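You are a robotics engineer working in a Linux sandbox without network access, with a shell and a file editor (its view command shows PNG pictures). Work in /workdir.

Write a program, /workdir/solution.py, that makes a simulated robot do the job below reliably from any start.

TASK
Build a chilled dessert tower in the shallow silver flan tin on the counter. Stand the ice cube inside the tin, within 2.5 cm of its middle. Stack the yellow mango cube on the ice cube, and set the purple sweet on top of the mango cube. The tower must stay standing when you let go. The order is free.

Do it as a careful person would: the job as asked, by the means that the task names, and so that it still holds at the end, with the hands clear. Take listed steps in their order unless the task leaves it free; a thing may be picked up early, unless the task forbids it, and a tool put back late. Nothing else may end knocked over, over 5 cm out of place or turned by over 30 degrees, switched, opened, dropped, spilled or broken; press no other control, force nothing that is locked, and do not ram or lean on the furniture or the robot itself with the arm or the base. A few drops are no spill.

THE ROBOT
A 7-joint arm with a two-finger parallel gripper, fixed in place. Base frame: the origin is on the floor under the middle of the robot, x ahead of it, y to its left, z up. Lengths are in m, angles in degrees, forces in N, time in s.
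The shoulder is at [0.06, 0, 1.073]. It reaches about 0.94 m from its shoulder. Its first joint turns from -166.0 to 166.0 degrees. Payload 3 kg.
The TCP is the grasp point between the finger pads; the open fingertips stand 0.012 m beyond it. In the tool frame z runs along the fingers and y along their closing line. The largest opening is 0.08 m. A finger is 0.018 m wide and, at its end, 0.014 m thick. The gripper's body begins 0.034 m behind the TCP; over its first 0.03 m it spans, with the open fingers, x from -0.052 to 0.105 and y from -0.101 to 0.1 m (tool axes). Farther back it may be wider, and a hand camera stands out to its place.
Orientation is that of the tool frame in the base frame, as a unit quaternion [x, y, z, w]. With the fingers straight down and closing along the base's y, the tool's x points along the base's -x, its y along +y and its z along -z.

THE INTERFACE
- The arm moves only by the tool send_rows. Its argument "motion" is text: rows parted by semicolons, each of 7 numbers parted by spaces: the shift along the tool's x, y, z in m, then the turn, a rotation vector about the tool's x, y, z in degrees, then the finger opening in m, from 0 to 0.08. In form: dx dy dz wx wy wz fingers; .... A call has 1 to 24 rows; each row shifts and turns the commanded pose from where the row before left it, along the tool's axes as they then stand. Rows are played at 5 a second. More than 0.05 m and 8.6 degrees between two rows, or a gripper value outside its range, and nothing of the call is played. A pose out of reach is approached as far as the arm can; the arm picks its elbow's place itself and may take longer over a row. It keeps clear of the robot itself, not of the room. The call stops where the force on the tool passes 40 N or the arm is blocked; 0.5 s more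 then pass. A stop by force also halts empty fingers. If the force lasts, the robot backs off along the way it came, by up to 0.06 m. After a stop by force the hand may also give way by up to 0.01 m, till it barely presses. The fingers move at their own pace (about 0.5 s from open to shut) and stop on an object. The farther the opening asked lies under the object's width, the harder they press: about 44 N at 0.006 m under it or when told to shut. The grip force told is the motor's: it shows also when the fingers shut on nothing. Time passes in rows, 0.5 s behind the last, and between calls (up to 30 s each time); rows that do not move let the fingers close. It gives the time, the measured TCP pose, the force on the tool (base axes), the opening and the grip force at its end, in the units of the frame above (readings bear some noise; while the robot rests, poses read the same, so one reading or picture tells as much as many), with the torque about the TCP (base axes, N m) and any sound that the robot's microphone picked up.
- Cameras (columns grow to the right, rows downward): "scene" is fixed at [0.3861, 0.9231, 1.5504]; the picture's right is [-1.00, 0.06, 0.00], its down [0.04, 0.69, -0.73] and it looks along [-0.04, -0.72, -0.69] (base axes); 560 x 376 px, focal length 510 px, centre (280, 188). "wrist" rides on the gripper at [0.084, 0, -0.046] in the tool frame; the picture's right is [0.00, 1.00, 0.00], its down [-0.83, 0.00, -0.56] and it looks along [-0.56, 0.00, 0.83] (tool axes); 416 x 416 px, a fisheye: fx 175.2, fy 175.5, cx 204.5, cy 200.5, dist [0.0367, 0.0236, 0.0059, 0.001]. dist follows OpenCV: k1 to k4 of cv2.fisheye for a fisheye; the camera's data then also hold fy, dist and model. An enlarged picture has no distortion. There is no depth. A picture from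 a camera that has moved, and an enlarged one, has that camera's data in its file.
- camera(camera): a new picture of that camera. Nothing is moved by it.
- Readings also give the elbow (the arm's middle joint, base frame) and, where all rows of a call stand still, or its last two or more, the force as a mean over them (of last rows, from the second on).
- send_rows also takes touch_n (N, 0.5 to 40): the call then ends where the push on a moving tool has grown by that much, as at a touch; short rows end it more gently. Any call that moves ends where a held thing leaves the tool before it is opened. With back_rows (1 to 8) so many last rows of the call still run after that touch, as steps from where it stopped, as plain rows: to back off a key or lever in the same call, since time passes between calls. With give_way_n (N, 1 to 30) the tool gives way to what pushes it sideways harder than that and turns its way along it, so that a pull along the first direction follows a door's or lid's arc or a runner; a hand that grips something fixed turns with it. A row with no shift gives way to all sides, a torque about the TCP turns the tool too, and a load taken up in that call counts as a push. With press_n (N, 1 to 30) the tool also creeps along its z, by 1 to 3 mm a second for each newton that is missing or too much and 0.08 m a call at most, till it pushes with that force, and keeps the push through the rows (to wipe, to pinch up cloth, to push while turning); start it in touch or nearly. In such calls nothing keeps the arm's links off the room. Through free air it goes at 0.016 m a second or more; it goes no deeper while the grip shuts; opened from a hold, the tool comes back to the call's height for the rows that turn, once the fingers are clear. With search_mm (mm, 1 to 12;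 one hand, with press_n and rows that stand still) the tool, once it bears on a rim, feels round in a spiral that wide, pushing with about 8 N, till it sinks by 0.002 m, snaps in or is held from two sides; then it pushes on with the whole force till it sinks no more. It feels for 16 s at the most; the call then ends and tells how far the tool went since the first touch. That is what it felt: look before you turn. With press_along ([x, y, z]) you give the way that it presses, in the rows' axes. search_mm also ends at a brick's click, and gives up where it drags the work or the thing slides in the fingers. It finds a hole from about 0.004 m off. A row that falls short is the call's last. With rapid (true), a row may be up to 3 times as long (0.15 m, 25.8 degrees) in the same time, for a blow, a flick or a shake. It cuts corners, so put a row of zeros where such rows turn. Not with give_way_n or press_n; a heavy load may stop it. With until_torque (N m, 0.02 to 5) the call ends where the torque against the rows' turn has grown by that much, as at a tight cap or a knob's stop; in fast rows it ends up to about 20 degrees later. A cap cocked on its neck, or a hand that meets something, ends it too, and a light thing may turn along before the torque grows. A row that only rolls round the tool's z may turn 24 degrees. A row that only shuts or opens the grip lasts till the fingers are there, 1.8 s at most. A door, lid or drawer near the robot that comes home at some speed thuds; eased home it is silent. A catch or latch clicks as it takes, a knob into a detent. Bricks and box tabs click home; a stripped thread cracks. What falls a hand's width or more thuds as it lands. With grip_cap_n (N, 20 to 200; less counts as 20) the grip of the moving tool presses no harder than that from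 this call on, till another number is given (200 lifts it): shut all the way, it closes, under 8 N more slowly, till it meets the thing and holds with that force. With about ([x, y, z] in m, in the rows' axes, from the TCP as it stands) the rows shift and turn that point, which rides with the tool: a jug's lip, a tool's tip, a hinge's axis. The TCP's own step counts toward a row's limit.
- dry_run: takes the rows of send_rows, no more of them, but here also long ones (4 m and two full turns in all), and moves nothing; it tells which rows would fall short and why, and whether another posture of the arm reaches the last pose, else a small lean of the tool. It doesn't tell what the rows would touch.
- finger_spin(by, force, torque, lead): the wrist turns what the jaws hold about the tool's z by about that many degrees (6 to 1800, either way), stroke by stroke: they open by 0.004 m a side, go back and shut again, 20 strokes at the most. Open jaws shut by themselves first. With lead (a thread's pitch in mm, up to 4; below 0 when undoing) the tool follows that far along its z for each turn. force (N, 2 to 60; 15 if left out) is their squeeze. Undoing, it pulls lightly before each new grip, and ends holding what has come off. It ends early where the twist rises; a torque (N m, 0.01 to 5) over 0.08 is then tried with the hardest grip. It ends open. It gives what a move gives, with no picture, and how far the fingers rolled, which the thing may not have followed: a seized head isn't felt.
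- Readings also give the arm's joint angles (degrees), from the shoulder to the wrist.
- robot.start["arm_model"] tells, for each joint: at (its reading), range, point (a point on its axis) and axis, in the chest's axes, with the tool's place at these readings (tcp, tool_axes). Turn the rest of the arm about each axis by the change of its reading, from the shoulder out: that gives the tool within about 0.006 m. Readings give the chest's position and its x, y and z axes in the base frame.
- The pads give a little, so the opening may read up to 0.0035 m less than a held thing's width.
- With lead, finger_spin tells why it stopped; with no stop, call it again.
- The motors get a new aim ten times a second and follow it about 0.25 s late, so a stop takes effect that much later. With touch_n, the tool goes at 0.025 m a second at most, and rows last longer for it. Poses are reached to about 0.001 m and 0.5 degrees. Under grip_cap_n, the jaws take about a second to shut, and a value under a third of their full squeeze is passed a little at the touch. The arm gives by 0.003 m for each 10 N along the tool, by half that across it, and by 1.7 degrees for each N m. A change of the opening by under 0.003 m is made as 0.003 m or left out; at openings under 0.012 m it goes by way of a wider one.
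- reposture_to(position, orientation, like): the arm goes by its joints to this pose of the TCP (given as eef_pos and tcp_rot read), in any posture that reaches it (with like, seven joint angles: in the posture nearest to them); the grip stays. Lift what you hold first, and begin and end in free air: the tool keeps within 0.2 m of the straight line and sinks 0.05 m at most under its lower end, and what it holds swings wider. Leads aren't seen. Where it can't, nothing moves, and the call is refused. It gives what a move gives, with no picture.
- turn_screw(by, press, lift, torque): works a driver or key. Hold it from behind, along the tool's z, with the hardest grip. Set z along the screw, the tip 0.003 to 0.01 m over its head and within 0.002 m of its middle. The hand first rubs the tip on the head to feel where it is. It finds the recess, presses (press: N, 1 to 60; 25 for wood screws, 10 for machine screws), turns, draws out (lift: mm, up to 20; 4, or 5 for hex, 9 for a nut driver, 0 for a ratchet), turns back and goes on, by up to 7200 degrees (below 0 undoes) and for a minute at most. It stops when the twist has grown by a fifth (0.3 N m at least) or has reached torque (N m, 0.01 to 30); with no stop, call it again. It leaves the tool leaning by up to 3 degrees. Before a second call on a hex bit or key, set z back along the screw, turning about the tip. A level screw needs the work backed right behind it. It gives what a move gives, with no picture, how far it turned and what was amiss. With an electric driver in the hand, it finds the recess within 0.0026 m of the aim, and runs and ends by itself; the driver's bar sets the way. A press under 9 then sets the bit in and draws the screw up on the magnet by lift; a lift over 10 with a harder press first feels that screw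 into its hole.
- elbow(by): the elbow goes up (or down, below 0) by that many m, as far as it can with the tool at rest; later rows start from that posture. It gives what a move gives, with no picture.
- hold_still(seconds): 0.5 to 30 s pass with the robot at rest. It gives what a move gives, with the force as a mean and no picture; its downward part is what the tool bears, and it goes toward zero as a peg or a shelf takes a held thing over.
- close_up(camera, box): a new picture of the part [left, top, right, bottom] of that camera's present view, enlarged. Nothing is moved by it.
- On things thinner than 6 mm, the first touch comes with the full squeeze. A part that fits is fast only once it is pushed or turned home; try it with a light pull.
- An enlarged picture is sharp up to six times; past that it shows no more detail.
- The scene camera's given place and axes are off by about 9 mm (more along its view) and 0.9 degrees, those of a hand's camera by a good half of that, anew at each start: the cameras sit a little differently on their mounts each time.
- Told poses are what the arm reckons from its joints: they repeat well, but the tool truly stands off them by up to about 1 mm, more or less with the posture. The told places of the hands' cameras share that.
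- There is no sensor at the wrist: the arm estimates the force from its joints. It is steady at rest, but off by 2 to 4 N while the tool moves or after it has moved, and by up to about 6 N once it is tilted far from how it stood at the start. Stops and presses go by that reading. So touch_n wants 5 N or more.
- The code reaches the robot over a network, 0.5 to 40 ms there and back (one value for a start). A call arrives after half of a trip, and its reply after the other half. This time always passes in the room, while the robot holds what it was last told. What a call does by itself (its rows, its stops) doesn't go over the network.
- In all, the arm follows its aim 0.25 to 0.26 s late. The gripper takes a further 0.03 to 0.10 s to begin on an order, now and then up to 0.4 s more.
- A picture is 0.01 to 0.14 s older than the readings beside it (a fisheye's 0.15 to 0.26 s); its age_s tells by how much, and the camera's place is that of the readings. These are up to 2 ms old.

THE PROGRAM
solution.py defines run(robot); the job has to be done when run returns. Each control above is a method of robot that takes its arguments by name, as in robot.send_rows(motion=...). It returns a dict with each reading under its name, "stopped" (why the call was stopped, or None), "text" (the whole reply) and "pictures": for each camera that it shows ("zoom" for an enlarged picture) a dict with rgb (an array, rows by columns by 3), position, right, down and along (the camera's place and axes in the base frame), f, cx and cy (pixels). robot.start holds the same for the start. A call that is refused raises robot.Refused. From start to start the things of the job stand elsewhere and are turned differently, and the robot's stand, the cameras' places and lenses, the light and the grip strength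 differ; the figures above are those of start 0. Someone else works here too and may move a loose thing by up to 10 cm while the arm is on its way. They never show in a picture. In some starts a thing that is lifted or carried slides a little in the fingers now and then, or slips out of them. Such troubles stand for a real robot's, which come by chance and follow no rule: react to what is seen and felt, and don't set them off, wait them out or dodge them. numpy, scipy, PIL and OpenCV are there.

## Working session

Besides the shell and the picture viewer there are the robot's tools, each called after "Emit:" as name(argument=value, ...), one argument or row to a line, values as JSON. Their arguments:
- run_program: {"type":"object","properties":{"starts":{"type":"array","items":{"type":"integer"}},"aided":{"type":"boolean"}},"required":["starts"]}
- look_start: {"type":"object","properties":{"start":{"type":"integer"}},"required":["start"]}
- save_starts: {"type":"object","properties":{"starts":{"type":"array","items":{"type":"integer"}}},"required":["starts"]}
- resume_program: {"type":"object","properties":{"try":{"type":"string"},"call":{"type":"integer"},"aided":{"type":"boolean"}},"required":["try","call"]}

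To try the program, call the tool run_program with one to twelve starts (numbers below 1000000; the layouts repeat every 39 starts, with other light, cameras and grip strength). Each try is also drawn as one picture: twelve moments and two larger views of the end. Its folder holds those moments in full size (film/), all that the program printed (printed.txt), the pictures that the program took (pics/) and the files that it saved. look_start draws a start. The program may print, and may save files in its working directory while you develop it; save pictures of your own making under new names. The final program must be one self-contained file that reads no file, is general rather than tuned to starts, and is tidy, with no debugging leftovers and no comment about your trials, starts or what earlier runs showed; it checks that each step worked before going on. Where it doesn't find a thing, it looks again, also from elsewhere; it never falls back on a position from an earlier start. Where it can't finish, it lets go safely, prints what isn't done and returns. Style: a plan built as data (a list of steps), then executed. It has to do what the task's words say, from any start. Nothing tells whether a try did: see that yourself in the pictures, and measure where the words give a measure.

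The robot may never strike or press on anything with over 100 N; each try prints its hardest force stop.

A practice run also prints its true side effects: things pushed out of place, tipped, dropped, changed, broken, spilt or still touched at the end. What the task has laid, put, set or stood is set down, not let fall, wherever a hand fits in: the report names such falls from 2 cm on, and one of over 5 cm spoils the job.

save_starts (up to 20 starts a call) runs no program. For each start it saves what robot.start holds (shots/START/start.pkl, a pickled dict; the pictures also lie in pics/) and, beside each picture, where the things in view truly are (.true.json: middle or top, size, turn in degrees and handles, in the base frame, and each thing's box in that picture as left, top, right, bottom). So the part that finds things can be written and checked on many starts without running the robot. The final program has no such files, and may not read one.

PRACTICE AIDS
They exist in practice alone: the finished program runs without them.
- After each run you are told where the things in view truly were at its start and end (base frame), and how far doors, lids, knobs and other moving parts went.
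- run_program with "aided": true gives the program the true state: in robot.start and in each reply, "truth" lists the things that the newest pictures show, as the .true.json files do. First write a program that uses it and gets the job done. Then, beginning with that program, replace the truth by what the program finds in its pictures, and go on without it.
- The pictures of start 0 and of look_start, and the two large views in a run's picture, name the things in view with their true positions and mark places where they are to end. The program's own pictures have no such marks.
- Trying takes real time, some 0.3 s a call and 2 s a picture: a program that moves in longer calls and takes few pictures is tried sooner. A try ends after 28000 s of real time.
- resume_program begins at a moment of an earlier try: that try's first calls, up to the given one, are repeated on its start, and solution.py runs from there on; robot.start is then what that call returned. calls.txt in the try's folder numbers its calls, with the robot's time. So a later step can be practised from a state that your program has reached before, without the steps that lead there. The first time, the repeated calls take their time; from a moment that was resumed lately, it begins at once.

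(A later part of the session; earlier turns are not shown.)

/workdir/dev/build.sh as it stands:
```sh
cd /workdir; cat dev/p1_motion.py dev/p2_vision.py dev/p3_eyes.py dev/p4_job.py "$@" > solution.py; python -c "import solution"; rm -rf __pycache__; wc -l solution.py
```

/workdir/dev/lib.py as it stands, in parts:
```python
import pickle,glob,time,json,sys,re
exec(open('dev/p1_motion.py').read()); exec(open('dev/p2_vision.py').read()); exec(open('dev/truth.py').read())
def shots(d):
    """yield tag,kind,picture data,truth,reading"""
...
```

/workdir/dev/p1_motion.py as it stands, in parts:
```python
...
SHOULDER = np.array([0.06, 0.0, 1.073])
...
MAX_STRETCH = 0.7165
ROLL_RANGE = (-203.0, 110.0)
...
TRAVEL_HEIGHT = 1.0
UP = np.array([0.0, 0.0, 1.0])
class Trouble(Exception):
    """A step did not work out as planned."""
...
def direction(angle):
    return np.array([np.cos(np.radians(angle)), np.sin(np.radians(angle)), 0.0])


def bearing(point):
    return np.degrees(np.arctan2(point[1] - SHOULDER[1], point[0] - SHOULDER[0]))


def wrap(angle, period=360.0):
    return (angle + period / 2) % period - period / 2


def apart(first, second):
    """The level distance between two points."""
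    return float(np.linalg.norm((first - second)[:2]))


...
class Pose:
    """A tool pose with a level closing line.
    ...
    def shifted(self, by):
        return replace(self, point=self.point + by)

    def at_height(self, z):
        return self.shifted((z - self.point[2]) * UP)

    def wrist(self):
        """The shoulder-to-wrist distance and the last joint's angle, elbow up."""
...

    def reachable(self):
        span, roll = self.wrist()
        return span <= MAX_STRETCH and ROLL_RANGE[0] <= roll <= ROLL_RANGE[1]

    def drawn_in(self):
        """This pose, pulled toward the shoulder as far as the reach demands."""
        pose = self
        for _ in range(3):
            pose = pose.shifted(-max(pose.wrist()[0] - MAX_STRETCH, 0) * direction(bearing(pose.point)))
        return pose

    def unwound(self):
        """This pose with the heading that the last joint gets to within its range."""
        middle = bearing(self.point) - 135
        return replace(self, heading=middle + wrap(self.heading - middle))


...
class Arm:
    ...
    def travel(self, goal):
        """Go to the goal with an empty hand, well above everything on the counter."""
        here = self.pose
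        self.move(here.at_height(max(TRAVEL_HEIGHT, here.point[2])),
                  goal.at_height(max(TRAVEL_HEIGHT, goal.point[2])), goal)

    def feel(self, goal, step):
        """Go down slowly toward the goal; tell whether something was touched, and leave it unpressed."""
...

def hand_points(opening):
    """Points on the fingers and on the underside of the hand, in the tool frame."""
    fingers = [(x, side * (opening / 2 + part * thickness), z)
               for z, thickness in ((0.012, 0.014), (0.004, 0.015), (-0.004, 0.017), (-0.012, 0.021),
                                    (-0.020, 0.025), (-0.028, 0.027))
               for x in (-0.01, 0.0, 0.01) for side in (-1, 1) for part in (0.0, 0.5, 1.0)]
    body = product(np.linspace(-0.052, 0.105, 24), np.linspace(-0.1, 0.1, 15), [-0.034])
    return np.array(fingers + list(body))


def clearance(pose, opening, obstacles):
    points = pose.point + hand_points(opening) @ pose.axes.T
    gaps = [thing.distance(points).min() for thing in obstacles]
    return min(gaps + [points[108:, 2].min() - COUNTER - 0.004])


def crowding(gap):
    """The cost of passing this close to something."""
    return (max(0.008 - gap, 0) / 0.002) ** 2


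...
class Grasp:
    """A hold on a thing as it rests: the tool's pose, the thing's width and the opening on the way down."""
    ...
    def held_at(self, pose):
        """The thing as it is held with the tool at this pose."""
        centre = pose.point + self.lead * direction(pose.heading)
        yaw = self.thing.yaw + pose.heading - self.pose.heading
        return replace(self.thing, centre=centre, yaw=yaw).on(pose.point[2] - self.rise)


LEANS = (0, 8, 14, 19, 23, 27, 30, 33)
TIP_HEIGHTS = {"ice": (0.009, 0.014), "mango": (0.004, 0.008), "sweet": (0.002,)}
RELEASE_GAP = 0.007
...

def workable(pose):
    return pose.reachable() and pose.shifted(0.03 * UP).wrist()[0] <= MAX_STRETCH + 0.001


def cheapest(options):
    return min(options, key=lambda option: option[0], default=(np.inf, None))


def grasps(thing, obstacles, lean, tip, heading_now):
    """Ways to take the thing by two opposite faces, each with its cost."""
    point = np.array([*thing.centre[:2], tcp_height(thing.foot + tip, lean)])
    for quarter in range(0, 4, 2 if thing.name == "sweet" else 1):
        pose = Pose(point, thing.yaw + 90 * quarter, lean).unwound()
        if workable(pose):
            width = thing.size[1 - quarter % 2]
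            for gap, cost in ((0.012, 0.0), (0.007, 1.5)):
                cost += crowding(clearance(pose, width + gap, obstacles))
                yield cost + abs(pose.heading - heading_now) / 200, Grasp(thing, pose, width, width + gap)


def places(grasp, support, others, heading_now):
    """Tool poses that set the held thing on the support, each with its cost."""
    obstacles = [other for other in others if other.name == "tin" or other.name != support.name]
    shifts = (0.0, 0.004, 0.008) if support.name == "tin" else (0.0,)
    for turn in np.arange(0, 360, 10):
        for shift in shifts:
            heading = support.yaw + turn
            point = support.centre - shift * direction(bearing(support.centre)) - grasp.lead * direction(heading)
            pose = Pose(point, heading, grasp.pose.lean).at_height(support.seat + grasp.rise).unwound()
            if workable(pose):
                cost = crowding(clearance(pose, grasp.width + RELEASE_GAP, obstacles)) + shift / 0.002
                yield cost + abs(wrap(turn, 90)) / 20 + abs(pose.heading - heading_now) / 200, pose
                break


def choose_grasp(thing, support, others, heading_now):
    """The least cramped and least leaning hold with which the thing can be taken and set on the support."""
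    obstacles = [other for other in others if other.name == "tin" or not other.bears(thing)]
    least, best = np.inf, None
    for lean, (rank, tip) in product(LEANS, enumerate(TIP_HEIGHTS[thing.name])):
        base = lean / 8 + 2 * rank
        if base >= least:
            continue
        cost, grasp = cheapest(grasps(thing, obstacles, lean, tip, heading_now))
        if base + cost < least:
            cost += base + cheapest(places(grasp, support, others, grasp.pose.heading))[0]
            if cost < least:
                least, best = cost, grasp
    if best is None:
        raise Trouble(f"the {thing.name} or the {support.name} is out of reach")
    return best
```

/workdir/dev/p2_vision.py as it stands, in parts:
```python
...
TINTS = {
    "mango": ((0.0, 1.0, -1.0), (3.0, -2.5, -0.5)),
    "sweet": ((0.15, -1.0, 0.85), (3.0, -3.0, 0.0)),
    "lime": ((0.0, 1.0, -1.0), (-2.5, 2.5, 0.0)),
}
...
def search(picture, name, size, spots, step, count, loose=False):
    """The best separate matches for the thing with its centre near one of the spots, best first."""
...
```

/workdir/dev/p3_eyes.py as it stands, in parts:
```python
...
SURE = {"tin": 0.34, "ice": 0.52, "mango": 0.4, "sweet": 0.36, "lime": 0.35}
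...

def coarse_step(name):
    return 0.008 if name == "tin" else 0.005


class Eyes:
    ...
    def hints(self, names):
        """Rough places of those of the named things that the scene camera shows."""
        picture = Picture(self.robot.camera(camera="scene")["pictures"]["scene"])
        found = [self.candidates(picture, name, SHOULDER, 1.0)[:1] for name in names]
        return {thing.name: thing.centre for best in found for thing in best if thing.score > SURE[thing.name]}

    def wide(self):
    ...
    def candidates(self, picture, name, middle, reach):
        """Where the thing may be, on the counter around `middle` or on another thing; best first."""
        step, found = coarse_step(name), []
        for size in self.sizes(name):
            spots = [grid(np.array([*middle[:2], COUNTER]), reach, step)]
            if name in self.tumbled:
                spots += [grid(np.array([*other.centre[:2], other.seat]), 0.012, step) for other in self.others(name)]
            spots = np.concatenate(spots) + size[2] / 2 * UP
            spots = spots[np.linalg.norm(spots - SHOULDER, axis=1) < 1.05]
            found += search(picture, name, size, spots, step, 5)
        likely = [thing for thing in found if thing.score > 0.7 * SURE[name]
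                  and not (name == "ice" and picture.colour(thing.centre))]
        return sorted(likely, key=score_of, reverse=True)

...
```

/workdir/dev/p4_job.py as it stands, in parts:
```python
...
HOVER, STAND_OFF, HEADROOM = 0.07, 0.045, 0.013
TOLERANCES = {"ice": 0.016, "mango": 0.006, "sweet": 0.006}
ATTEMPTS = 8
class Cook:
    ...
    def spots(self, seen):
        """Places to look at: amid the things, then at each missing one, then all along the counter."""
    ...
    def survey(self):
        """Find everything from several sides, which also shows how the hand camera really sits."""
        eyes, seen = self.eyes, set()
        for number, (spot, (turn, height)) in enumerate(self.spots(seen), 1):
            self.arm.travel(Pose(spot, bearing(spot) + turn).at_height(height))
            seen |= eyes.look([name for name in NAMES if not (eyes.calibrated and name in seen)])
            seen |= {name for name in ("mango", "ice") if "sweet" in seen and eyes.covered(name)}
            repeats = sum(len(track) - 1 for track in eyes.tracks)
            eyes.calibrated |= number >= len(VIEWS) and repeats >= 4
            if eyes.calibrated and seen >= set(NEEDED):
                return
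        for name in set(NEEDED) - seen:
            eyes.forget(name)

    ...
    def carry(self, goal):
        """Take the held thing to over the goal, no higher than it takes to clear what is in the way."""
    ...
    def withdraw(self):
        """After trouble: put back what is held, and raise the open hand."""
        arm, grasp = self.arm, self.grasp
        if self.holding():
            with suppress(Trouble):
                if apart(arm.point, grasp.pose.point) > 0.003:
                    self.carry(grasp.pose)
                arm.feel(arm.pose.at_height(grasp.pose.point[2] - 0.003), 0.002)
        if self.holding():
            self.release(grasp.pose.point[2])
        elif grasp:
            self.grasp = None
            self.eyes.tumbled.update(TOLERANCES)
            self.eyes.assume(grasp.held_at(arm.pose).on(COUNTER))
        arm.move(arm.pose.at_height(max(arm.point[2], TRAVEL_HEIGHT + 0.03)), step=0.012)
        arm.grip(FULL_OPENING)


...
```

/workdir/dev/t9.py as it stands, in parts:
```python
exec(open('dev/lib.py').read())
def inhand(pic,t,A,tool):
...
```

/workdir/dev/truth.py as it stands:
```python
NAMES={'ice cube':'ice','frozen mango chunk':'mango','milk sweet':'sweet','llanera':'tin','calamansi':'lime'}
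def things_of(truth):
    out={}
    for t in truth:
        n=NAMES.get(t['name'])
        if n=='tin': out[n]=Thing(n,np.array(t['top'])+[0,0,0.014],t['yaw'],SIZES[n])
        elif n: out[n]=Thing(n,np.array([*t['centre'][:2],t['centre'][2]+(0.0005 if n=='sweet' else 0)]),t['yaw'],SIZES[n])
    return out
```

Emit:
run_program(
  starts=[0,37,13],
  aided=true,
)

```text
start 0: the program ran to its end; ended at 257 s after 155 calls; force stops 0; side effects: none; picture: runs/008_start0/film.png
truly, at the start (base frame, m): ice cube middle [0.344, 0.419, 0.913], turned -112.0 degrees; llanera top [0.506, 0.498, 0.904], turned -137.0 degrees; frozen mango chunk middle [0.442, 0.332, 0.91], turned -26.0 degrees; milk sweet middle [0.589, 0.378, 0.906], turned -10.0 degrees
truly, at the end (base frame, m): ice cube middle [0.344, 0.419, 0.913], turned -112.0 degrees; llanera top [0.506, 0.498, 0.904], turned -137.0 degrees; frozen mango chunk middle [0.442, 0.332, 0.91], turned -26.0 degrees; milk sweet middle [0.589, 0.378, 0.906], turned -10.0 degrees
Trouble: a move was stopped: out of reach.
Trouble: a move was stopped: out of reach.
Trouble: a move was stopped: out of reach.
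Trouble: a move was stopped: out of reach.
Trouble: a move was stopped: out of reach.
Trouble: a move was stopped: out of reach.
Trouble: a move was stopped: out of reach.
Trouble: a move was stopped: out of reach.
Not done: the ice on the tin; the mango on the ice; the sweet on the mango
t 257.3 calls 155

start 37: the program ran to its end; ended at 220 s after 197 calls; force stops 0; side effects: none; picture: runs/008_start37/film.png
truly, at the start (base frame, m): ice cube middle [0.019, 0.806, 0.913], turned 148.0 degrees; llanera top [-0.017, 0.899, 0.904], turned 5.0 degrees; frozen mango chunk middle [0.152, 0.719, 0.91], turned -164.0 degrees; milk sweet middle [0.111, 0.648, 0.906], turned 12.0 degrees
truly, at the end (base frame, m): ice cube middle [-0.017, 0.899, 0.917], turned 174.0 degrees; llanera top [-0.017, 0.899, 0.904], turned 5.0 degrees; frozen mango chunk middle [-0.017, 0.9, 0.94], turned -86.0 degrees; milk sweet middle [-0.017, 0.898, 0.956], turned -87.0 degrees; flan mould middle [-0.017, 0.899, 0.918], turned 5.0 degrees; calamansi middle [0.1, 0.844, 0.913], turned -90.0 degrees
truly, parts that move: middle hob right knob turns from 0 (shut) to 160 (open) degrees: 0 at the start, 0 to 0 on the way, 0 at the end
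Trouble: a move was stopped: out of reach.
Trouble: the mango is out of reach with this grasp.
Trouble: the mango is out of reach with this grasp.
Trouble: the sweet or the mango is out of reach.
Trouble: the sweet or the mango is out of reach.
Trouble: the mango is out of reach with this grasp.
Done: the tower stands in the tin.
t 219.3 calls 197

start 13: the program ran to its end; ended at 103 s after 90 calls; force stops 0; side effects: none; picture: runs/008_start13/film.png
truly, at the start (base frame, m): ice cube middle [0.346, 0.337, 0.913], turned -60.0 degrees; llanera top [0.369, 0.43, 0.904], turned -54.0 degrees; frozen mango chunk middle [0.465, 0.354, 0.91], turned 72.0 degrees; milk sweet middle [0.313, 0.37, 0.906], turned -149.0 degrees; flan mould middle [0.369, 0.43, 0.918], turned -54.0 degrees; calamansi middle [0.539, 0.398, 0.913], turned -135.0 degrees
truly, at the end (base frame, m): ice cube middle [0.37, 0.43, 0.917], turned -142.0 degrees; llanera top [0.369, 0.43, 0.904], turned -54.0 degrees; frozen mango chunk middle [0.369, 0.431, 0.94], turned 37.0 degrees; milk sweet middle [0.369, 0.433, 0.956], turned -142.0 degrees; flan mould middle [0.369, 0.43, 0.918], turned -54.0 degrees; calamansi middle [0.539, 0.398, 0.913], turned -135.0 degrees
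Done: the tower stands in the tin.
t 102.8 calls 90
```

```bash
cd /workdir; cut -c1-170 runs/008_start13/dbg.txt; head -40 runs/008_start0/dbg.txt | cut -c1-170; python - <<'E'
import pickle
for d in('0','37'):
  st,log=pickle.load(open(f'runs/008_start{d}/log.pkl','rb')); k=0
  for i,(n,tag,kw,r) in enumerate(log):
    if 'out of reach' in r['text'] and k<2: k+=1; print(d,i,tag,len(kw['motion'].split(';')),r['text'].replace('\n',' | '))
E
```

```text
   0.0 #0 survey 
   0.0 #1   hints {'tin': [0.35, 0.43], 'ice': [0.33, 0.34], 'mango': [0.45, 0.36], 'sweet': [0.3, 0.37]}
   9.1 #4    measure tin [369.3 431.4 918. ] yaw 126 s0.63 ERR [0.3 1.5 0. ]
   9.1 #5    measure sweet [314.  371.9 906.5] yaw 31 s0.70 ERR [1.  1.9 0.5]
   9.1 #6    measure mango [466.5 354.7 910. ] yaw 72 s0.78 ERR [1.5 0.7 0. ]
   9.1 #7    measure lime [542.2 398.7 913. ] yaw -8 s0.67 ERR [3.2 0.7 0. ]
   9.1 #8    measure ice [346.5 339.4 913. ] yaw 29 s0.87 ERR [0.5 2.4 0. ]
   9.1 #8   look ['ice', 'lime', 'mango', 'sweet', 'tin'] [ 0.   0.5 -2.2] [-0.08  0.04  0.03]
  17.5 #12    measure tin [367.8 431.9 918. ] yaw 125 s0.55 ERR [-1.2  1.9  0. ]
  17.5 #13    measure sweet [311.6 372.  906.5] yaw 31 s0.69 ERR [-1.4  2.   0.5]
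  17.5 #14    measure mango [464.2 355.4 910. ] yaw 72 s0.78 ERR [-0.8  1.4  0. ]
  17.5 #15    measure lime [540.  400.1 913. ] yaw 17 s0.68 ERR [1.  2.1 0. ]
  17.5 #16    measure ice [344.2 339.3 913. ] yaw 29 s0.90 ERR [-1.8  2.3  0. ]
  17.5 #16   look ['ice', 'lime', 'mango', 'sweet', 'tin'] [-0.5  1.6 -1.5] [ 0.32 -0.21 -0.11]
  22.2 #19    measure tin [370.2 430.6 918. ] yaw 126 s0.59 ERR [1.2 0.6 0. ]
  22.2 #20    measure sweet [312.4 370.6 906.5] yaw 31 s0.62 ERR [-0.6  0.6  0.5]
  22.2 #21    measure mango [465.9 353.7 910. ] yaw 72 s0.76 ERR [ 0.9 -0.3  0. ]
  22.2 #22    measure lime [540.7 398.1 913. ] yaw 43 s0.67 ERR [1.7 0.1 0. ]
  22.2 #23    measure ice [345.7 337.8 913. ] yaw 29 s0.87 ERR [-0.3  0.8  0. ]
  22.2 #23   look ['ice', 'lime', 'mango', 'sweet', 'tin'] [ 0.3  2.3 -0.9] [ 0.44 -0.28 -0.32]
  22.2 #23 approach ice tin
  25.8 #26    measure ice [345.7 338.2 913. ] yaw 30 s0.92 ERR [-0.3  1.2  0. ]
  25.8 #26   look ['ice'] [ 0.4  2.1 -0.5] [ 0.42 -0.32 -0.3 ] ice [345.7 338.  913. ] yaw 30 s0.92 ERR [-0.3  1.   0. ]
  27.8 #29    measure ice [345.5 337.8 913. ] yaw 30 s0.88 ERR [-0.5  0.8  0. ]
  27.8 #29   look ['ice'] [ 0.1  2.2 -0.3] [ 0.45 -0.25 -0.28] ice [345.7 337.9 913. ] yaw 30 s0.88 ERR [-0.3  0.9  0. ]
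  27.8 #29   grasp [346. 338. 921.] rel -110 lean 0 0.03 0.041999999999999996
  27.8 #29 take 
  32.0 #31   feel False [ 0.   0.3 -0.7] [-1.1, 1.0, 0.5]
  33.1 #32   width 0.0294 lead 0.3 off [-0.1  0.3 -0.7]
  33.1 #32 bring tin
  38.1 #35    measure tin [368.3 429.7 918. ] yaw 127 s0.52 ERR [-0.7 -0.3  0. ]
  38.1 #35   look ['tin'] [ 0.   2.8 -0. ] [ 0.57 -0.23 -0.26] tin [368.7 429.9 918. ] yaw 127 s0.52 ERR [-0.3 -0.1  0. ]
  38.1 #35 set_down 
  42.2 #37   feel False [-0.  -0.2 -0.3] [-2.1, 0.3, 1.2]
  46.2 #38    stop: stopped in row 17: the force on the tool changed by as much as was asked; the commanded pose now lies on the row's line, as far along as the tool got
  46.2 #38   feel True [0.4 0.1 8.8] [-1.7, 1.1, 1.8]
  50.5 #43    measure ice [369.5 430.8 917. ] yaw 37 s0.78 ERR [0.5 0.8 0. ]
  50.5 #43   look ['ice'] [ 0.   2.8 -0. ] [ 0.57 -0.23 -0.26] ice [369.5 430.8 917. ] yaw 37 s0.78 ERR [0.5 0.8 0. ]
  50.5 #43 approach mango ice
  52.8 #46    measure mango [465.1 354.4 910. ] yaw 72 s0.79 ERR [0.1 0.4 0. ]
  52.8 #46   look ['mango'] [-0.2  2.6  0. ] [ 0.54 -0.18 -0.29] mango [465.1 354.3 910. ] yaw 72 s0.79 ERR [0.1 0.3 0. ]
  54.6 #49    measure mango [465.1 354.4 910. ] yaw 72 s0.78 ERR [0.1 0.4 0. ]
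  54.6 #49   look ['mango'] [-0.3  2.6  0.1] [ 0.54 -0.16 -0.29] mango [465.2 354.3 910. ] yaw 72 s0.78 ERR [0.2 0.3 0. ]
  54.6 #49   grasp [465. 354. 916.] rel -149 lean 0 0.024 0.036000000000000004
  54.6 #49 take 
  58.5 #51   feel False [ 0.3 -0.1 -0.1] [-1.0, 0.8, 0.5]
  59.6 #52   width 0.0224 lead -0.0 off [ 0.3 -0.1 -0.1]
  59.6 #52 bring ice
  62.6 #55    measure ice [368.7 430.5 917. ] yaw 37 s0.90 ERR [-0.3  0.5  0. ]
  62.6 #55   look ['ice'] [-0.3  2.6  0.2] [ 0.55 -0.14 -0.31] ice [368.8 430.5 917. ] yaw 37 s0.90 ERR [-0.2  0.5  0. ]
  62.6 #55 set_down 
  65.5 #57   feel False [ 0.   0.  -0.3] [-0.7, 1.0, 0.5]
  69.5 #58    stop: stopped in row 17: the force on the tool changed by as much as was asked; the commanded pose now lies on the row's line, as far along as the tool got
  69.5 #58   feel True [0.  1.  8.8] [-1.2, 0.2, 1.5]
  74.9 #64    measure mango [369.4 431.8 940. ] yaw 38 s0.81 ERR [0.4 0.8 0. ]
  74.9 #64   look ['mango'] [-0.3  2.6  0.1] [ 0.55 -0.14 -0.31] mango [369.4 431.8 940. ] yaw 38 s0.81 ERR [0.4 0.8 0. ]
  74.9 #64 approach sweet mango
  76.9 #67    measure sweet [313.3 370.3 906.5] yaw 31 s0.67 ERR [0.3 0.3 0.5]
  76.9 #67   look ['sweet'] [-0.3  2.5  0.1] [ 0.53 -0.15 -0.32] sweet [313.3 370.2 906.5] yaw 31 s0.67 ERR [0.3 0.2 0.5]
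  78.5 #70    measure sweet [312.8 369.9 906.5] yaw 31 s0.65 ERR [-0.2 -0.1  0.5]
  78.5 #70   look ['sweet'] [-0.3  2.5 -0.1] [ 0.52 -0.15 -0.33] sweet [312.9 370.  906.5] yaw 31 s0.65 ERR [-0.1 -0.   0.5]
  78.5 #70   grasp [313. 370. 914.] rel -205 lean 0 0.02 0.032
  78.5 #70 take 
  81.7 #72   feel False [-0.7 -0.2 -0.1] [-0.7, 0.7, 0.2]
  82.8 #73   width 0.0192 lead -0.7 off [-0.7 -0.3 -0.2]
  82.8 #73 bring mango
  87.0 #77    measure mango [369.2 431.7 940. ] yaw 38 s0.81 ERR [0.2 0.7 0. ]
  87.0 #77   look ['mango'] [-0.2  2.5 -0.1] [ 0.52 -0.16 -0.33] mango [369.2 431.7 940. ] yaw 38 s0.81 ERR [0.2 0.7 0. ]
  87.0 #77 set_down 
  94.0 #80    stop: stopped in row 18: the force on the tool changed by as much as was asked; the commanded pose now lies on the row's line, as far along as the tool got
  94.0 #80   feel True [-0.4  1.   8.5] [-2.0, 0.7, 2.6]
  98.7 #85    measure sweet [369.4 433.2 956.5] yaw 38 s0.65 ERR [0.4 0.2 0.5]
  98.7 #85   look ['sweet'] [-0.2  2.5 -0.2] [ 0.51 -0.16 -0.33] sweet [369.4 433.2 956.5] yaw 38 s0.65 ERR [0.4 0.2 0.5]
  98.7 #85 inspect 
 102.8 #89    measure tin [368.8 430.4 918. ] yaw 126 s0.57 ERR [-0.2  0.4  0. ]
 102.8 #90    measure sweet [369.5 433.2 956.5] yaw 37 s0.64 ERR [0.5 0.2 0.5]
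 102.8 #90   look ['sweet', 'tin'] [-0.2  2.5 -0.3] [ 0.51 -0.18 -0.32]
   0.0 #0 survey 
   0.0 #1   hints {'tin': [0.04, -0.41], 'ice': [0.35, 0.42], 'mango': [0.45, 0.33], 'sweet': [0.6, 0.38]}
  11.7 #4      rej tin [ 423.8 -327.2  911.4] yaw 25 s0.10 False
  11.7 #4      rej tin [ 421.2 -319.2  915.2] yaw 26 s0.09 False
  11.7 #4    measure FAILED tin [ 396.1 -322.8  918. ] yaw -3 s0.37
  11.7 #5      rej tin [ 402.6 -259.5  917. ] yaw -2 s0.12 False
  11.7 #5      rej tin [ 402.3 -258.8  917.5] yaw -2 s0.12 False
  11.7 #5    measure FAILED tin [ 378.2 -259.   918. ] yaw -4 s0.32
  11.7 #6      rej tin [ 450.  -217.9  921.3] yaw 61 s0.11 False
  11.7 #6      rej tin [ 450.3 -218.4  920.8] yaw 61 s0.11 False
  11.7 #6    measure FAILED tin [ 458.  -219.6  918. ] yaw 57 s0.28
  11.7 #7      rej mango [-28.4   8.7 924.2] yaw 128 s0.30 ERR [-470.4 -323.3   14.2] False
  11.7 #7      rej mango [-29.2   8.5 923.6] yaw 128 s0.30 ERR [-471.2 -323.5   13.6] False
  11.7 #7    measure FAILED mango [-47.4   2.3 910. ] yaw 67 s0.36 ERR [-489.4 -329.7    0. ]
  11.7 #8      rej mango [-28.6   8.8 924.2] yaw 126 s0.30 ERR [-470.6 -323.2   14.2] False
  11.7 #8      rej mango [-27.8   9.  924.7] yaw 125 s0.30 ERR [-469.8 -323.    14.7] False
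  11.7 #8    measure FAILED mango [-47.    2.5 910. ] yaw 67 s0.36 ERR [-489.  -329.5    0. ]
  11.7 #9      rej mango [ 265.6 -256.7  933.1] yaw 88 s0.17 ERR [-176.4 -588.7   23.1] False
  11.7 #9      rej mango [ 259.5 -325.9  896.4] yaw -3 s0.16 ERR [-182.5 -657.9  -13.6] False
  11.7 #9    measure FAILED mango [ 261.6 -278.9  910. ] yaw 103 s0.28 ERR [-180.4 -610.9    0. ]
  11.7 #10      rej ice [ 603.7 -246.4  892.1] yaw 11 s0.43 ERR [ 259.7 -665.4  -20.9] False
  11.7 #10      rej ice [ 544.6 -181.8  940.5] yaw 42 s0.40 ERR [ 200.6 -600.8   27.5] False
  11.7 #10    measure FAILED ice [ 558.1 -197.3  913. ] yaw 43 s0.38 ERR [ 214.1 -616.3    0. ]
  11.7 #11      rej ice [ 602.  -244.6  893.4] yaw 14 s0.40 ERR [ 258.  -663.6  -19.6] False
  11.7 #11      rej ice [ 577.3 -218.   913. ] yaw 28 s0.35 ERR [ 233.3 -637.     0. ] False
  11.7 #11    measure FAILED ice [ 574.5 -215.   913. ] yaw 38 s0.37 ERR [ 230.5 -634.     0. ]
  11.7 #11   look [] [0. 0. 0.] [0. 0. 0.]
  20.8 #15      rej tin [ 404.7 -385.1  927.8] yaw 32 s0.15 False
  20.8 #15      rej tin [ 410.5 -397.6  919.6] yaw 28 s0.15 False
  20.8 #15    measure FAILED tin [ 413.4 -396.4  918. ] yaw 30 s0.27
  20.8 #16    measure mango [435.6 317.6 910. ] yaw 154 s0.78 ERR [ -6.4 -14.4   0. ]
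  20.8 #17    measure ice [343.6 399.6 913. ] yaw 68 s0.87 ERR [ -0.4 -19.4   0. ]
  20.8 #17   look ['ice', 'mango'] [  0.    1.  -19.6] [-0.05  0.1   0.06]
  28.2 #20      rej tin [152.8 -47.3 909.4] yaw 9 s0.24 False
  28.2 #20      rej tin [153.9 -48.  913. ] yaw 7 s0.24 False
  28.2 #20    measure FAILED tin [157.8 -48.2 918. ] yaw 8 s0.24
  28.2 #21    measure mango [432.9 330.9 910. ] yaw 68 s0.69 ERR [-9.1 -1.1  0. ]
  28.2 #22      rej ice [180.2 240.9 937.8] yaw 26 s0.40 ERR [-163.8 -178.1   24.8] False
  28.2 #22      rej ice [160.6 282.4 914. ] yaw 26 s0.37 ERR [-183.4 -136.6    1. ] False
  28.2 #22    measure FAILED ice [162.8 280.9 913. ] yaw 28 s0.44 ERR [-181.2 -138.1    0. ]
0 24 survey  24 t: 37.0 | eef_pos: [0.1521, -0.0471, 1.0975] | tcp_rot: [-0.026, 1.0, 0.0, 0.001] | wrist_force: [0.7, 0.0, -0.3] | wrist_torque: [0.0, 0.06, -0.14] | gripper_width: 0.08 | finger_force: 0.1 | joint angles: [-18.9, -98.8, -3.7, 170.6, -3.7, 108.1, -22.5] | elbow: [-0.249, 0.0999, 1.106] | out of reach, approached as far as the arm can: row 15 (row 15: joint 2 at its end (1 is at the shoulder); short by 0.014 m and 7.0 degrees) | joints allow a turn about the tool's z of: [0.0, -10.0] | chest position: [0.0, 0.0001, 1.073] | chest axes: [[1.0, -0.0002, 0.0], [0.0002, 1.0, -0.0001], [0.0, 0.0001, 1.0]]
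0 49 survey  24 t: 67.6 | eef_pos: [0.1565, 0.0411, 1.0939] | tcp_rot: [-0.576, 0.818, -0.001, -0.001] | wrist_force: [0.9, 1.6, -2.1] | wrist_torque: [-0.24, 0.09, -0.1] | gripper_width: 0.08 | finger_force: 0.0 | joint angles: [31.4, -98.8, -3.5, 171.1, -3.8, 107.8, -39.6] | elbow: [-0.2148, -0.173, 1.106] | out of reach, approached as far as the arm can: row 9 (row 9: the arm would meet the robot's body; short by 0.006 m and 6.0 degrees) | joints allow a turn about the tool's z of: [80.0, 0.0] | chest position: [0.0, -0.0001, 1.073] | chest axes: [[1.0, -0.0001, 0.0], [0.0001, 1.0, 0.0], [0.0, 0.0, 1.0]]
37 1 survey  18 t: 11.4 | eef_pos: [-0.2127, 0.4737, 1.1229] | tcp_rot: [-0.245, 0.969, 0.001, 0.0] | wrist_force: [0.6, -0.4, 1.4] | wrist_torque: [0.0, 0.08, 0.1] | gripper_width: 0.0799 | finger_force: 0.2 | joint angles: [142.1, -2.3, -21.8, 113.4, -1.0, 68.7, 92.3] | elbow: [0.0289, 0.0632, 1.3921] | out of reach, approached as far as the arm can: row 11 (row 11: the arm would meet the robot's body; short by 0.023 m and 3.0 degrees) | joints allow a turn about the tool's z of: [20.0, -300.0] | chest position: [0.0001, -0.0001, 1.0729] | chest axes: [[1.0, 0.0, 0.0], [0.0, 1.0, 0.0], [0.0, 0.0, 1.0]]
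```

```bash
cd /workdir; grep -v "rej" runs/008_start37/dbg.txt | cut -c1-150 | head -90
```

```text
   0.0 #0 survey 
   0.0 #1   hints {'tin': [-0.84, 0.28], 'ice': [0.01, 0.8], 'mango': [0.14, 0.71], 'sweet': [0.1, 0.64]}
  11.4 #2 withdraw 
  13.3 #4 survey 
  13.3 #5   hints {'tin': [-0.02, 0.89], 'ice': [0.01, 0.8], 'mango': [0.14, 0.71], 'sweet': [0.1, 0.64]}
  25.3 #9    measure tin [-11.4 897.7 918. ] yaw 5 s0.62 ERR [ 5.6 -1.3  0. ]
  25.3 #10    measure sweet [114.6 650.1 906.5] yaw 12 s0.68 ERR [3.6 2.1 0.5]
  25.3 #11    measure mango [155.9 720.7 910. ] yaw 17 s0.73 ERR [3.9 1.7 0. ]
  25.3 #12    measure lime [104.9 844.6 913. ] yaw 34 s0.69 ERR [4.9 0.6 0. ]
  25.3 #13    measure ice [ 23.8 807.2 913. ] yaw 57 s0.87 ERR [4.8 1.2 0. ]
  25.3 #13   look ['ice', 'lime', 'mango', 'sweet', 'tin'] [-0.   0.8 -4.1] [-0.03  0.08  0.06]
  32.9 #16    measure tin [-18.8 903.5 918. ] yaw 5 s0.61 ERR [-1.8  4.5  0. ]
  32.9 #17    measure sweet [108.1 651.7 906.5] yaw 12 s0.69 ERR [-2.9  3.7  0.5]
  32.9 #18    measure mango [149.9 722.8 910. ] yaw 16 s0.77 ERR [-2.1  3.8  0. ]
  32.9 #19    measure lime [ 98.4 849.4 913. ] yaw 75 s0.67 ERR [-1.6  5.4  0. ]
  32.9 #20    measure ice [ 16.8 810.7 913. ] yaw 58 s0.87 ERR [-2.2  4.7  0. ]
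  32.9 #20   look ['ice', 'lime', 'mango', 'sweet', 'tin'] [-2.  -2.3 -6.8] [0.19 0.08 0.09]
  37.9 #23    measure tin [-16.2 898.2 918. ] yaw 5 s0.61 ERR [ 0.8 -0.8  0. ]
  37.9 #24    measure sweet [110.7 645.8 906.5] yaw 12 s0.67 ERR [-0.3 -2.2  0.5]
  37.9 #25    measure mango [152.1 717.  910. ] yaw 16 s0.73 ERR [ 0.1 -2.   0. ]
  37.9 #26    measure lime [100.5 843.4 913. ] yaw 2 s0.65 ERR [ 0.5 -0.6  0. ]
  37.9 #27    measure ice [ 18.8 805.3 913. ] yaw 57 s0.85 ERR [-0.2 -0.7  0. ]
  37.9 #27   look ['ice', 'lime', 'mango', 'sweet', 'tin'] [-2.4 -1.8 -6.6] [0.28 0.11 0.09]
  37.9 #27 approach ice tin
  43.5 #31    measure ice [ 17.6 803.5 913. ] yaw 57 s0.90 ERR [-1.4 -2.5  0. ]
  43.5 #31   look ['ice'] [-2.6 -2.3 -5.9] [ 0.22  0.21 -0.06] ice [ 17.9 803.8 913. ] yaw 57 s0.90 ERR [-1.1 -2.2  0. ]
  46.2 #35    measure ice [ 18.4 804.1 913. ] yaw 57 s0.88 ERR [-0.6 -1.9  0. ]
  46.2 #35   look ['ice'] [-3.1 -2.7 -5.4] [ 0.17  0.34 -0.19] ice [ 18.6 804.5 913. ] yaw 57 s0.88 ERR [-0.4 -1.5  0. ]
  46.2 #35   grasp [ 19. 805. 929.] rel -36 lean 33 0.03 0.041999999999999996
  46.2 #35 take 
  49.9 #37   feel False [ 0.  -0.3 -0.1] [-0.5, -1.3, 1.3]
  51.1 #38   width 0.0292 lead 0.0 off [ 0.3 -0.2 -0.6]
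  51.1 #38 bring tin
  54.5 #42    measure tin [-17.9 896.9 918. ] yaw 4 s0.48 ERR [-0.9 -2.1  0. ]
  54.5 #42   look ['tin'] [-3.5 -2.6 -5.7] [ 0.17  0.48 -0.37] tin [-18.  896.8 918. ] yaw 4 s0.48 ERR [-1.  -2.2  0. ]
  54.5 #42 set_down 
  58.6 #44   feel False [0.1 0.9 0.1] [-0.8, -1.5, 0.9]
  62.9 #45    stop: stopped in row 19: the force on the tool changed by as much as was asked; the commanded pose now lies on the row's line, as far al
  62.9 #45   feel True [0.4 1.1 9. ] [0.3, -2.4, 1.8]
  67.1 #50    measure ice [-17.3 897.6 917. ] yaw 84 s0.82 ERR [-0.3 -1.4  0. ]
  67.1 #50   look ['ice'] [-3.6 -2.6 -5.7] [ 0.16  0.48 -0.37] ice [-17.3 897.6 917. ] yaw 84 s0.82 ERR [-0.3 -1.4  0. ]
  67.1 #50 approach mango ice
  70.5 #53    measure mango [150.9 717.5 910. ] yaw 17 s0.75 ERR [-1.1 -1.5  0. ]
  70.5 #53   look ['mango'] [-2.7 -3.2 -5.5] [ 0.08  0.26 -0.11] mango [151.2 717.6 910. ] yaw 17 s0.75 ERR [-0.8 -1.4  0. ]
  72.0 #56    measure mango [151.  717.8 910. ] yaw 17 s0.72 ERR [-1.  -1.2  0. ]
  72.0 #56   look ['mango'] [-2.4 -3.4 -5.3] [ 0.06  0.18 -0.04] mango [151.2 717.7 910. ] yaw 17 s0.72 ERR [-0.8 -1.3  0. ]
  72.0 #56   grasp [151. 718. 919.] rel -66 lean 33 0.024 0.036000000000000004
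  72.0 #56 take 
  75.6 #58   feel False [-0.1  0.5  0. ] [-0.9, -0.1, 1.6]
  76.7 #59   width 0.0221 lead -0.0 off [-0.1  0.4  0. ]
  76.7 #59 bring ice
  81.8 #63    measure ice [-17.2 898.1 917. ] yaw -7 s0.82 ERR [-0.2 -0.9  0. ]
  81.8 #63   look ['ice'] [-2.5 -3.4 -5.5] [ 0.04  0.2  -0.05] ice [-17.2 898.1 917. ] yaw -7 s0.82 ERR [-0.2 -0.9  0. ]
  81.8 #63 set_down 
  85.6 #66   feel False [ 0.3 -0.4 -0.2] [0.3, -1.0, 2.6]
  90.4 #67    stop: stopped in row 21: the force on the tool changed by as much as was asked; the commanded pose now lies on the row's line, as far al
  90.4 #67   feel True [0.5 0.6 8.5] [1.1, -0.7, 3.0]
  95.8 #73    measure mango [-16.8 898.4 940. ] yaw 94 s0.74 ERR [-0.8 -1.6  0. ]
  95.8 #73   look ['mango'] [-2.5 -3.5 -5.5] [ 0.02  0.2  -0.05] mango [-16.8 898.4 940. ] yaw 94 s0.74 ERR [-0.8 -1.6  0. ]
  95.8 #73 approach sweet mango
 100.5 #77    measure sweet [110.7 646.7 906.5] yaw 12 s0.67 ERR [-0.3 -1.3  0.5]
 100.5 #77   look ['sweet'] [-2.6 -3.6 -5.7] [ 0.01  0.22 -0.05] sweet [110.7 646.7 906.5] yaw 12 s0.67 ERR [-0.3 -1.3  0.5]
 102.1 #80    measure sweet [111.  646.7 906.5] yaw 12 s0.65 ERR [ 0.  -1.3  0.5]
 102.1 #80   look ['sweet'] [-2.8 -3.6 -5.8] [-0.01  0.26 -0.07] sweet [110.9 646.7 906.5] yaw 12 s0.65 ERR [-0.1 -1.3  0.5]
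 102.1 #80   grasp [111. 647. 917.] rel -73 lean 33 0.02 0.032
 102.1 #80 take 
 105.3 #82   feel False [0.4 0.2 0.3] [-0.2, -0.5, 2.1]
 106.4 #83   width 0.0193 lead -0.4 off [0.4 0.1 0.8]
 106.4 #83 bring mango
 106.4 #83 withdraw 
 108.1 #85   feel True [-0.1  0.   3. ] [0.0, -0.6, 3.0]
 115.2 #90 survey 
 115.2 #91   hints {}
 122.3 #95    measure tin [-17.6 896.8 918. ] yaw 5 s0.59 ERR [-0.6 -2.2  0. ]
 122.3 #96    measure sweet [110.8 645.6 906.5] yaw 12 s0.67 ERR [-0.2 -1.4  0.5]
 122.3 #97    measure mango [-16.9 899.  940. ] yaw 94 s0.80 ERR [-0.9 -1.   0. ]
 122.3 #98    measure lime [100.6 843.4 913. ] yaw 35 s0.69 ERR [ 0.6 -0.6  0. ]
 122.3 #98   look ['lime', 'mango', 'sweet', 'tin'] [-2.9 -3.6 -5.8] [ 0.01  0.29 -0.08]
 122.3 #98 approach sweet mango
 126.8 #102    measure sweet [110.8 646.  906.5] yaw 13 s0.68 ERR [-0.2 -1.   0.5]
 126.8 #102   look ['sweet'] [-3.1 -3.6 -5.8] [-0.01  0.33 -0.09] sweet [110.8 645.9 906.5] yaw 13 s0.68 ERR [-0.2 -1.1  0.5]
 128.5 #105    measure sweet [111.4 645.8 906.5] yaw 13 s0.69 ERR [ 0.4 -1.2  0.5]
 128.5 #105   look ['sweet'] [-3.1 -3.8 -5.9] [-0.05  0.33 -0.09] sweet [111.4 645.8 906.5] yaw 13 s0.69 ERR [ 0.4 -1.2  0.5]
 128.5 #105   grasp [111. 646. 917.] rel -253 lean 33 0.02 0.032
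 128.5 #105 take 
 131.9 #107   feel False [0.2 0.2 0. ] [1.7, -1.7, 0.6]
 133.1 #108   width 0.0193 lead 0.2 off [0.2 0.2 0. ]
 133.1 #108 bring mango
 133.1 #108 withdraw 
 134.4 #109    stop: stopped in row 2: the force on the tool changed by as much as was asked; the commanded pose now lies on the row's line, as far al
```

```bash
cd /workdir; python - <<'E'
s=open('dev/p1_motion.py').read()
s=s.replace('LEANS = (0, 8, 14, 19, 23, 27, 30, 33)','LEANS = (0, 8, 14, 19, 23, 27, 30, 33, 36, 39)')
s=s.replace('''def workable(pose):
    return pose.reachable() and pose.shifted(0.03 * UP).wrist()[0] <= MAX_STRETCH + 0.001
''','''def strain(pose):
    """The cost of working this near the limits of the arm; infinite beyond them."""
    span, roll = pose.wrist()
    spare_roll = min(roll - ROLL_RANGE[0], ROLL_RANGE[1] - roll)
    spare_span = MAX_STRETCH - max(span, pose.at_height(TRAVEL_HEIGHT - 0.02).wrist()[0] - 0.002)
    if spare_roll < 0 or spare_span < 0:
        return np.inf
    return max(0.005 - spare_span, 0) / 0.001 + max(10 - spare_roll, 0) / 10
''')
a=s.index('    def reachable(self):'); b=s.index('    def drawn_in(self):'); s=s[:a]+s[b:]
s=s.replace('''        if workable(pose):
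            width = thing.size[1 - quarter % 2]
            for gap, cost in ((0.012, 0.0), (0.007, 1.5)):
                cost += crowding(clearance(pose, width + gap, obstacles))
                yield cost + abs(pose.heading - heading_now) / 200, Grasp(thing, pose, width, width + gap)
''','''        effort, width = strain(pose) + abs(pose.heading - heading_now) / 200, thing.size[1 - quarter % 2]
        if np.isfinite(effort):
            for gap, cost in ((0.012, 0.0), (0.007, 1.5)):
                cost += effort + crowding(clearance(pose, width + gap, obstacles))
                yield cost, Grasp(thing, pose, width, width + gap)
''')
a=s.index('    for turn in np.arange(0, 360, 10):'); b=s.index('def choose_grasp')
s=s[:a]+'''    for turn, shift in product(range(0, 360, 10), shifts):
        heading = support.yaw + turn
        point = support.centre - shift * direction(bearing(support.centre)) - grasp.lead * direction(heading)
        pose = Pose(point, heading, grasp.pose.lean).at_height(support.seat + grasp.rise).unwound()
        cost = strain(pose) + shift / 0.003 + abs(wrap(turn, 90)) / 20 + abs(pose.heading - heading_now) / 200
        if np.isfinite(cost):
            yield cost + crowding(clearance(pose, grasp.width + RELEASE_GAP, obstacles)), pose


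'''+s[b:]
s=s.replace('def hand_points(opening):','@cache\ndef hand_points(opening):')
open('dev/p1_motion.py','w').write(s)
s=open('dev/p3_eyes.py').read()
s=s.replace('''        found = [self.candidates(picture, name, SHOULDER, 1.0)[:1] for name in names]
        return {thing.name: thing.centre for best in found for thing in best if thing.score > SURE[thing.name]}
''','''        found = [thing for name in names for thing in self.candidates(picture, name, SHOULDER, 1.0)[:1]
                 if thing.score > SURE[name] + 0.06 * (name not in TINTS)]
        anchors = list(self.things.values()) or sorted(found, key=lambda thing: thing.name not in TINTS)[:1]
        return {thing.name: thing.centre for thing in found
                if any(apart(thing.centre, anchor.centre) < 0.5 for anchor in anchors)}
''')
s=s.replace('''            spots = spots[np.linalg.norm(spots - SHOULDER, axis=1) < 1.05]
            found += search(picture, name, size, spots, step, 5)''','''            found += search(picture, name, size, spots[within_reach(spots)], step, 5)''')
s=s.replace('''def coarse_step(name):''','''def within_reach(points):
    """Which of the points lie in the arm's working ring, not behind the robot."""
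    radius = np.linalg.norm((points - SHOULDER)[:, :2], axis=1)
    return (radius > 0.28) & (radius < 1.02) & (points[:, 0] - SHOULDER[0] > -0.5 * radius)


def coarse_step(name):''')
open('dev/p3_eyes.py','w').write(s)
s=open('dev/p4_job.py').read()
s=s.replace('''            self.arm.travel(Pose(spot, bearing(spot) + turn).at_height(height))
''','''            outward = max(0.42 - apart(spot, SHOULDER), 0) * direction(bearing(spot))
            self.arm.travel(Pose(spot + outward, bearing(spot) + turn).at_height(height))
''')
s=s.replace('''                if apart(arm.point, grasp.pose.point) > 0.003:
                    self.carry(grasp.pose)
                arm.feel(arm.pose.at_height(grasp.pose.point[2] - 0.003), 0.002)
''','''                if apart(arm.point, grasp.pose.point) > 0.003:
                    self.carry(grasp.pose)
            if arm.point[2] > grasp.pose.point[2] + 0.001:
                arm.feel(arm.pose.at_height(grasp.pose.point[2] - 0.003), 0.002)
''')
s=s.replace('TOLERANCES = {"ice": 0.016,','TOLERANCES = {"ice": 0.017,')
open('dev/p4_job.py','w').write(s)
E
cat > dev/t_plan.py <<'E'
exec(open('dev/lib.py').read())
import pickle
rng=np.random.default_rng(0)
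L={}
for k in range(39):
    T={}
    for c in('wrist','scene'): T.update(things_of(json.load(open(f'shots/{k}/pics/000_{c}.true.json'))['things']))
    L[k]=T
for d in glob.glob('runs/00[5-7]*'):
    for tag,kind,p,T,rd in shots(d):
        if tag.startswith('hover'): L[int(d.split('start')[1])%39]={**T,**L[int(d.split('start')[1])%39]}; break
pickle.dump({k:{n:(t.centre,t.yaw) for n,t in T.items()} for k,T in L.items()},open('dev/layouts.pkl','wb'))
for k,T0 in L.items():
    if not set(T0)>={'ice','tin','mango','sweet'}: print(k,'incomplete',list(T0)); continue
    fails=0
    for rep in range(3):
        T={n:replace(t,centre=t.centre+(rep>0)*rng.normal(0,.001,3)*[1,1,0]) for n,t in T0.items()}; o=[];h=-140+bearing(T['ice'].centre);t0=time.time()
        try:
          for n,s in(('ice','tin'),('mango','ice'),('sweet','mango')):
            g=choose_grasp(T[n],T[s],[v for q,v in T.items() if q!=n],h); del T[n]
            T[s]=replace(T[s],centre=T[s].centre+(rep>0)*.0015*direction(bearing(T[s].centre)))
            c,p=cheapest(places(g,T[s],list(T.values()),g.pose.heading))
            if p is None: raise Trouble('place '+n)
            o.append('%s L%d gap%.0f c%.0f/%.0f'%(n[0],g.pose.lean,1000*(g.opening-g.width),1000*min(clearance(g.pose,g.opening,T.values()),.03),1000*min(clearance(p,g.width+RELEASE_GAP,[T['tin']]),.03)))
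            T[n]=g.held_at(p); h=p.heading
        except Trouble as e: fails+=1; o.append(str(e))
        if rep==0: line=' | '.join(o)+' %.1fs'%(time.time()-t0)
    print(k,'r%.2f'%apart(T0['tin'].centre,SHOULDER),line,'FAILS %d'%fails if fails else '')
E
python dev/t_plan.py
```

```text
0 r0.67 i L0 gap12 c30/13 | m L0 gap12 c23/21 | s L0 gap12 c13/28 0.2s 
1 r0.53 i L8 gap12 c29/13 | m L0 gap12 c24/21 | s L8 gap12 c30/29 0.2s 
2 r0.75 i L0 gap12 c30/13 | m L0 gap12 c16/21 | s L0 gap12 c30/28 0.2s 
3 r0.62 i L0 gap12 c19/13 | m L0 gap12 c30/21 | s L0 gap12 c15/28 0.2s 
4 r0.67 i L8 gap12 c30/13 | m L0 gap12 c13/8 | s L0 gap12 c12/19 0.2s 
5 r0.82 i L14 gap12 c17/9 | m L14 gap12 c30/15 | s L14 gap12 c30/27 0.3s 
6 r0.68 i L0 gap12 c30/13 | m L0 gap12 c13/20 | s L0 gap12 c30/19 0.2s 
7 r0.64 i L0 gap12 c19/13 | m L0 gap12 c30/20 | s L0 gap12 c30/28 0.2s 
8 r0.85 i L19 gap12 c25/10 | m L19 gap12 c15/19 | s L19 gap12 c27/30 0.3s 
9 r0.59 i L0 gap12 c19/13 | m L0 gap12 c14/20 | s L0 gap12 c24/28 0.2s 
10 r0.46 i L0 gap12 c30/13 | m L0 gap12 c30/20 | s L0 gap12 c12/19 0.2s 
11 r0.66 i L0 gap12 c30/13 | m L0 gap12 c14/8 | s L0 gap12 c30/28 0.2s 
12 r0.83 i L19 gap12 c8/10 | m L14 gap12 c30/7 | s L14 gap12 c30/19 0.6s 
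13 r0.53 i L0 gap12 c9/13 | m L0 gap12 c14/21 | s L0 gap12 c12/28 0.2s 
14 r0.55 i L0 gap12 c30/13 | m L14 gap12 c12/20 | s L0 gap12 c22/28 0.2s 
15 r0.62 i L0 gap12 c30/13 | m L14 gap12 c14/18 | s L0 gap12 c30/28 0.2s 
16 r0.57 i L0 gap12 c30/13 | m L0 gap12 c30/21 | s L0 gap12 c30/19 0.2s 
17 r0.57 i L0 gap12 c30/13 | m L8 gap12 c23/19 | s L0 gap12 c29/28 0.2s 
18 r0.71 i L0 gap12 c30/13 | m L0 gap12 c26/21 | s L0 gap12 c30/19 0.2s 
19 r0.60 i L0 gap12 c30/13 | m L0 gap12 c30/20 | s L0 gap12 c12/19 0.2s 
20 r0.66 i L0 gap12 c19/13 | m L14 gap12 c25/20 | s L8 gap12 c6/29 0.2s 
21 r0.79 i L0 gap12 c13/13 | m L0 gap12 c30/21 | s L0 gap12 c12/28 0.2s 
22 r0.67 i L0 gap12 c30/13 | m L0 gap12 c30/21 | s L0 gap12 c30/19 0.2s 
23 r0.45 i L0 gap12 c23/13 | m L0 gap12 c30/21 | s L8 gap12 c7/29 0.2s 
24 r0.84 i L14 gap12 c30/11 | m L33 gap12 c15/19 | s L14 gap12 c30/29 0.2s 
25 r0.80 i L8 gap12 c24/13 | m L8 gap12 c30/19 | s L8 gap12 c30/29 0.2s 
26 r0.66 i L0 gap12 c30/13 | m L0 gap12 c25/21 | s L0 gap12 c30/28 0.2s 
27 r0.49 i L0 gap12 c30/13 | m L0 gap12 c24/20 | s L19 gap12 c20/30 0.2s 
28 r0.82 i L8 gap12 c23/13 | m L23 gap12 c8/20 | s L8 gap12 c30/29 0.2s 
29 r0.61 i L0 gap12 c14/13 | m L0 gap12 c30/20 | s L0 gap12 c14/19 0.2s 
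30 r0.41 i L0 gap12 c30/13 | m L0 gap12 c19/21 | s L0 gap12 c22/28 0.2s 
31 r0.54 i L0 gap12 c19/13 | m L19 gap12 c29/19 | s L0 gap12 c30/19 0.2s 
32 r0.77 i L0 gap12 c30/13 | m L8 gap12 c30/19 | s L0 gap12 c30/19 0.1s 
33 r0.61 i L0 gap12 c19/13 | m L8 gap12 c30/8 | s L0 gap12 c30/19 0.2s 
34 r0.55 i L0 gap12 c25/13 | m L0 gap12 c30/21 | s L0 gap12 c30/28 0.2s 
35 r0.50 i L0 gap12 c19/13 | m L0 gap12 c14/21 | s L0 gap12 c30/28 0.2s 
36 r0.63 i L0 gap12 c30/13 | m L0 gap12 c14/20 | s L23 gap12 c5/30 0.3s 
37 r0.90 i L36 gap12 c21/7 | m L36 gap12 c12/16 | s L36 gap12 c10/30 0.7s 
38 r0.53 i L14 gap12 c24/11 | m L0 gap12 c25/20 | s L0 gap12 c30/19 0.2s 
```

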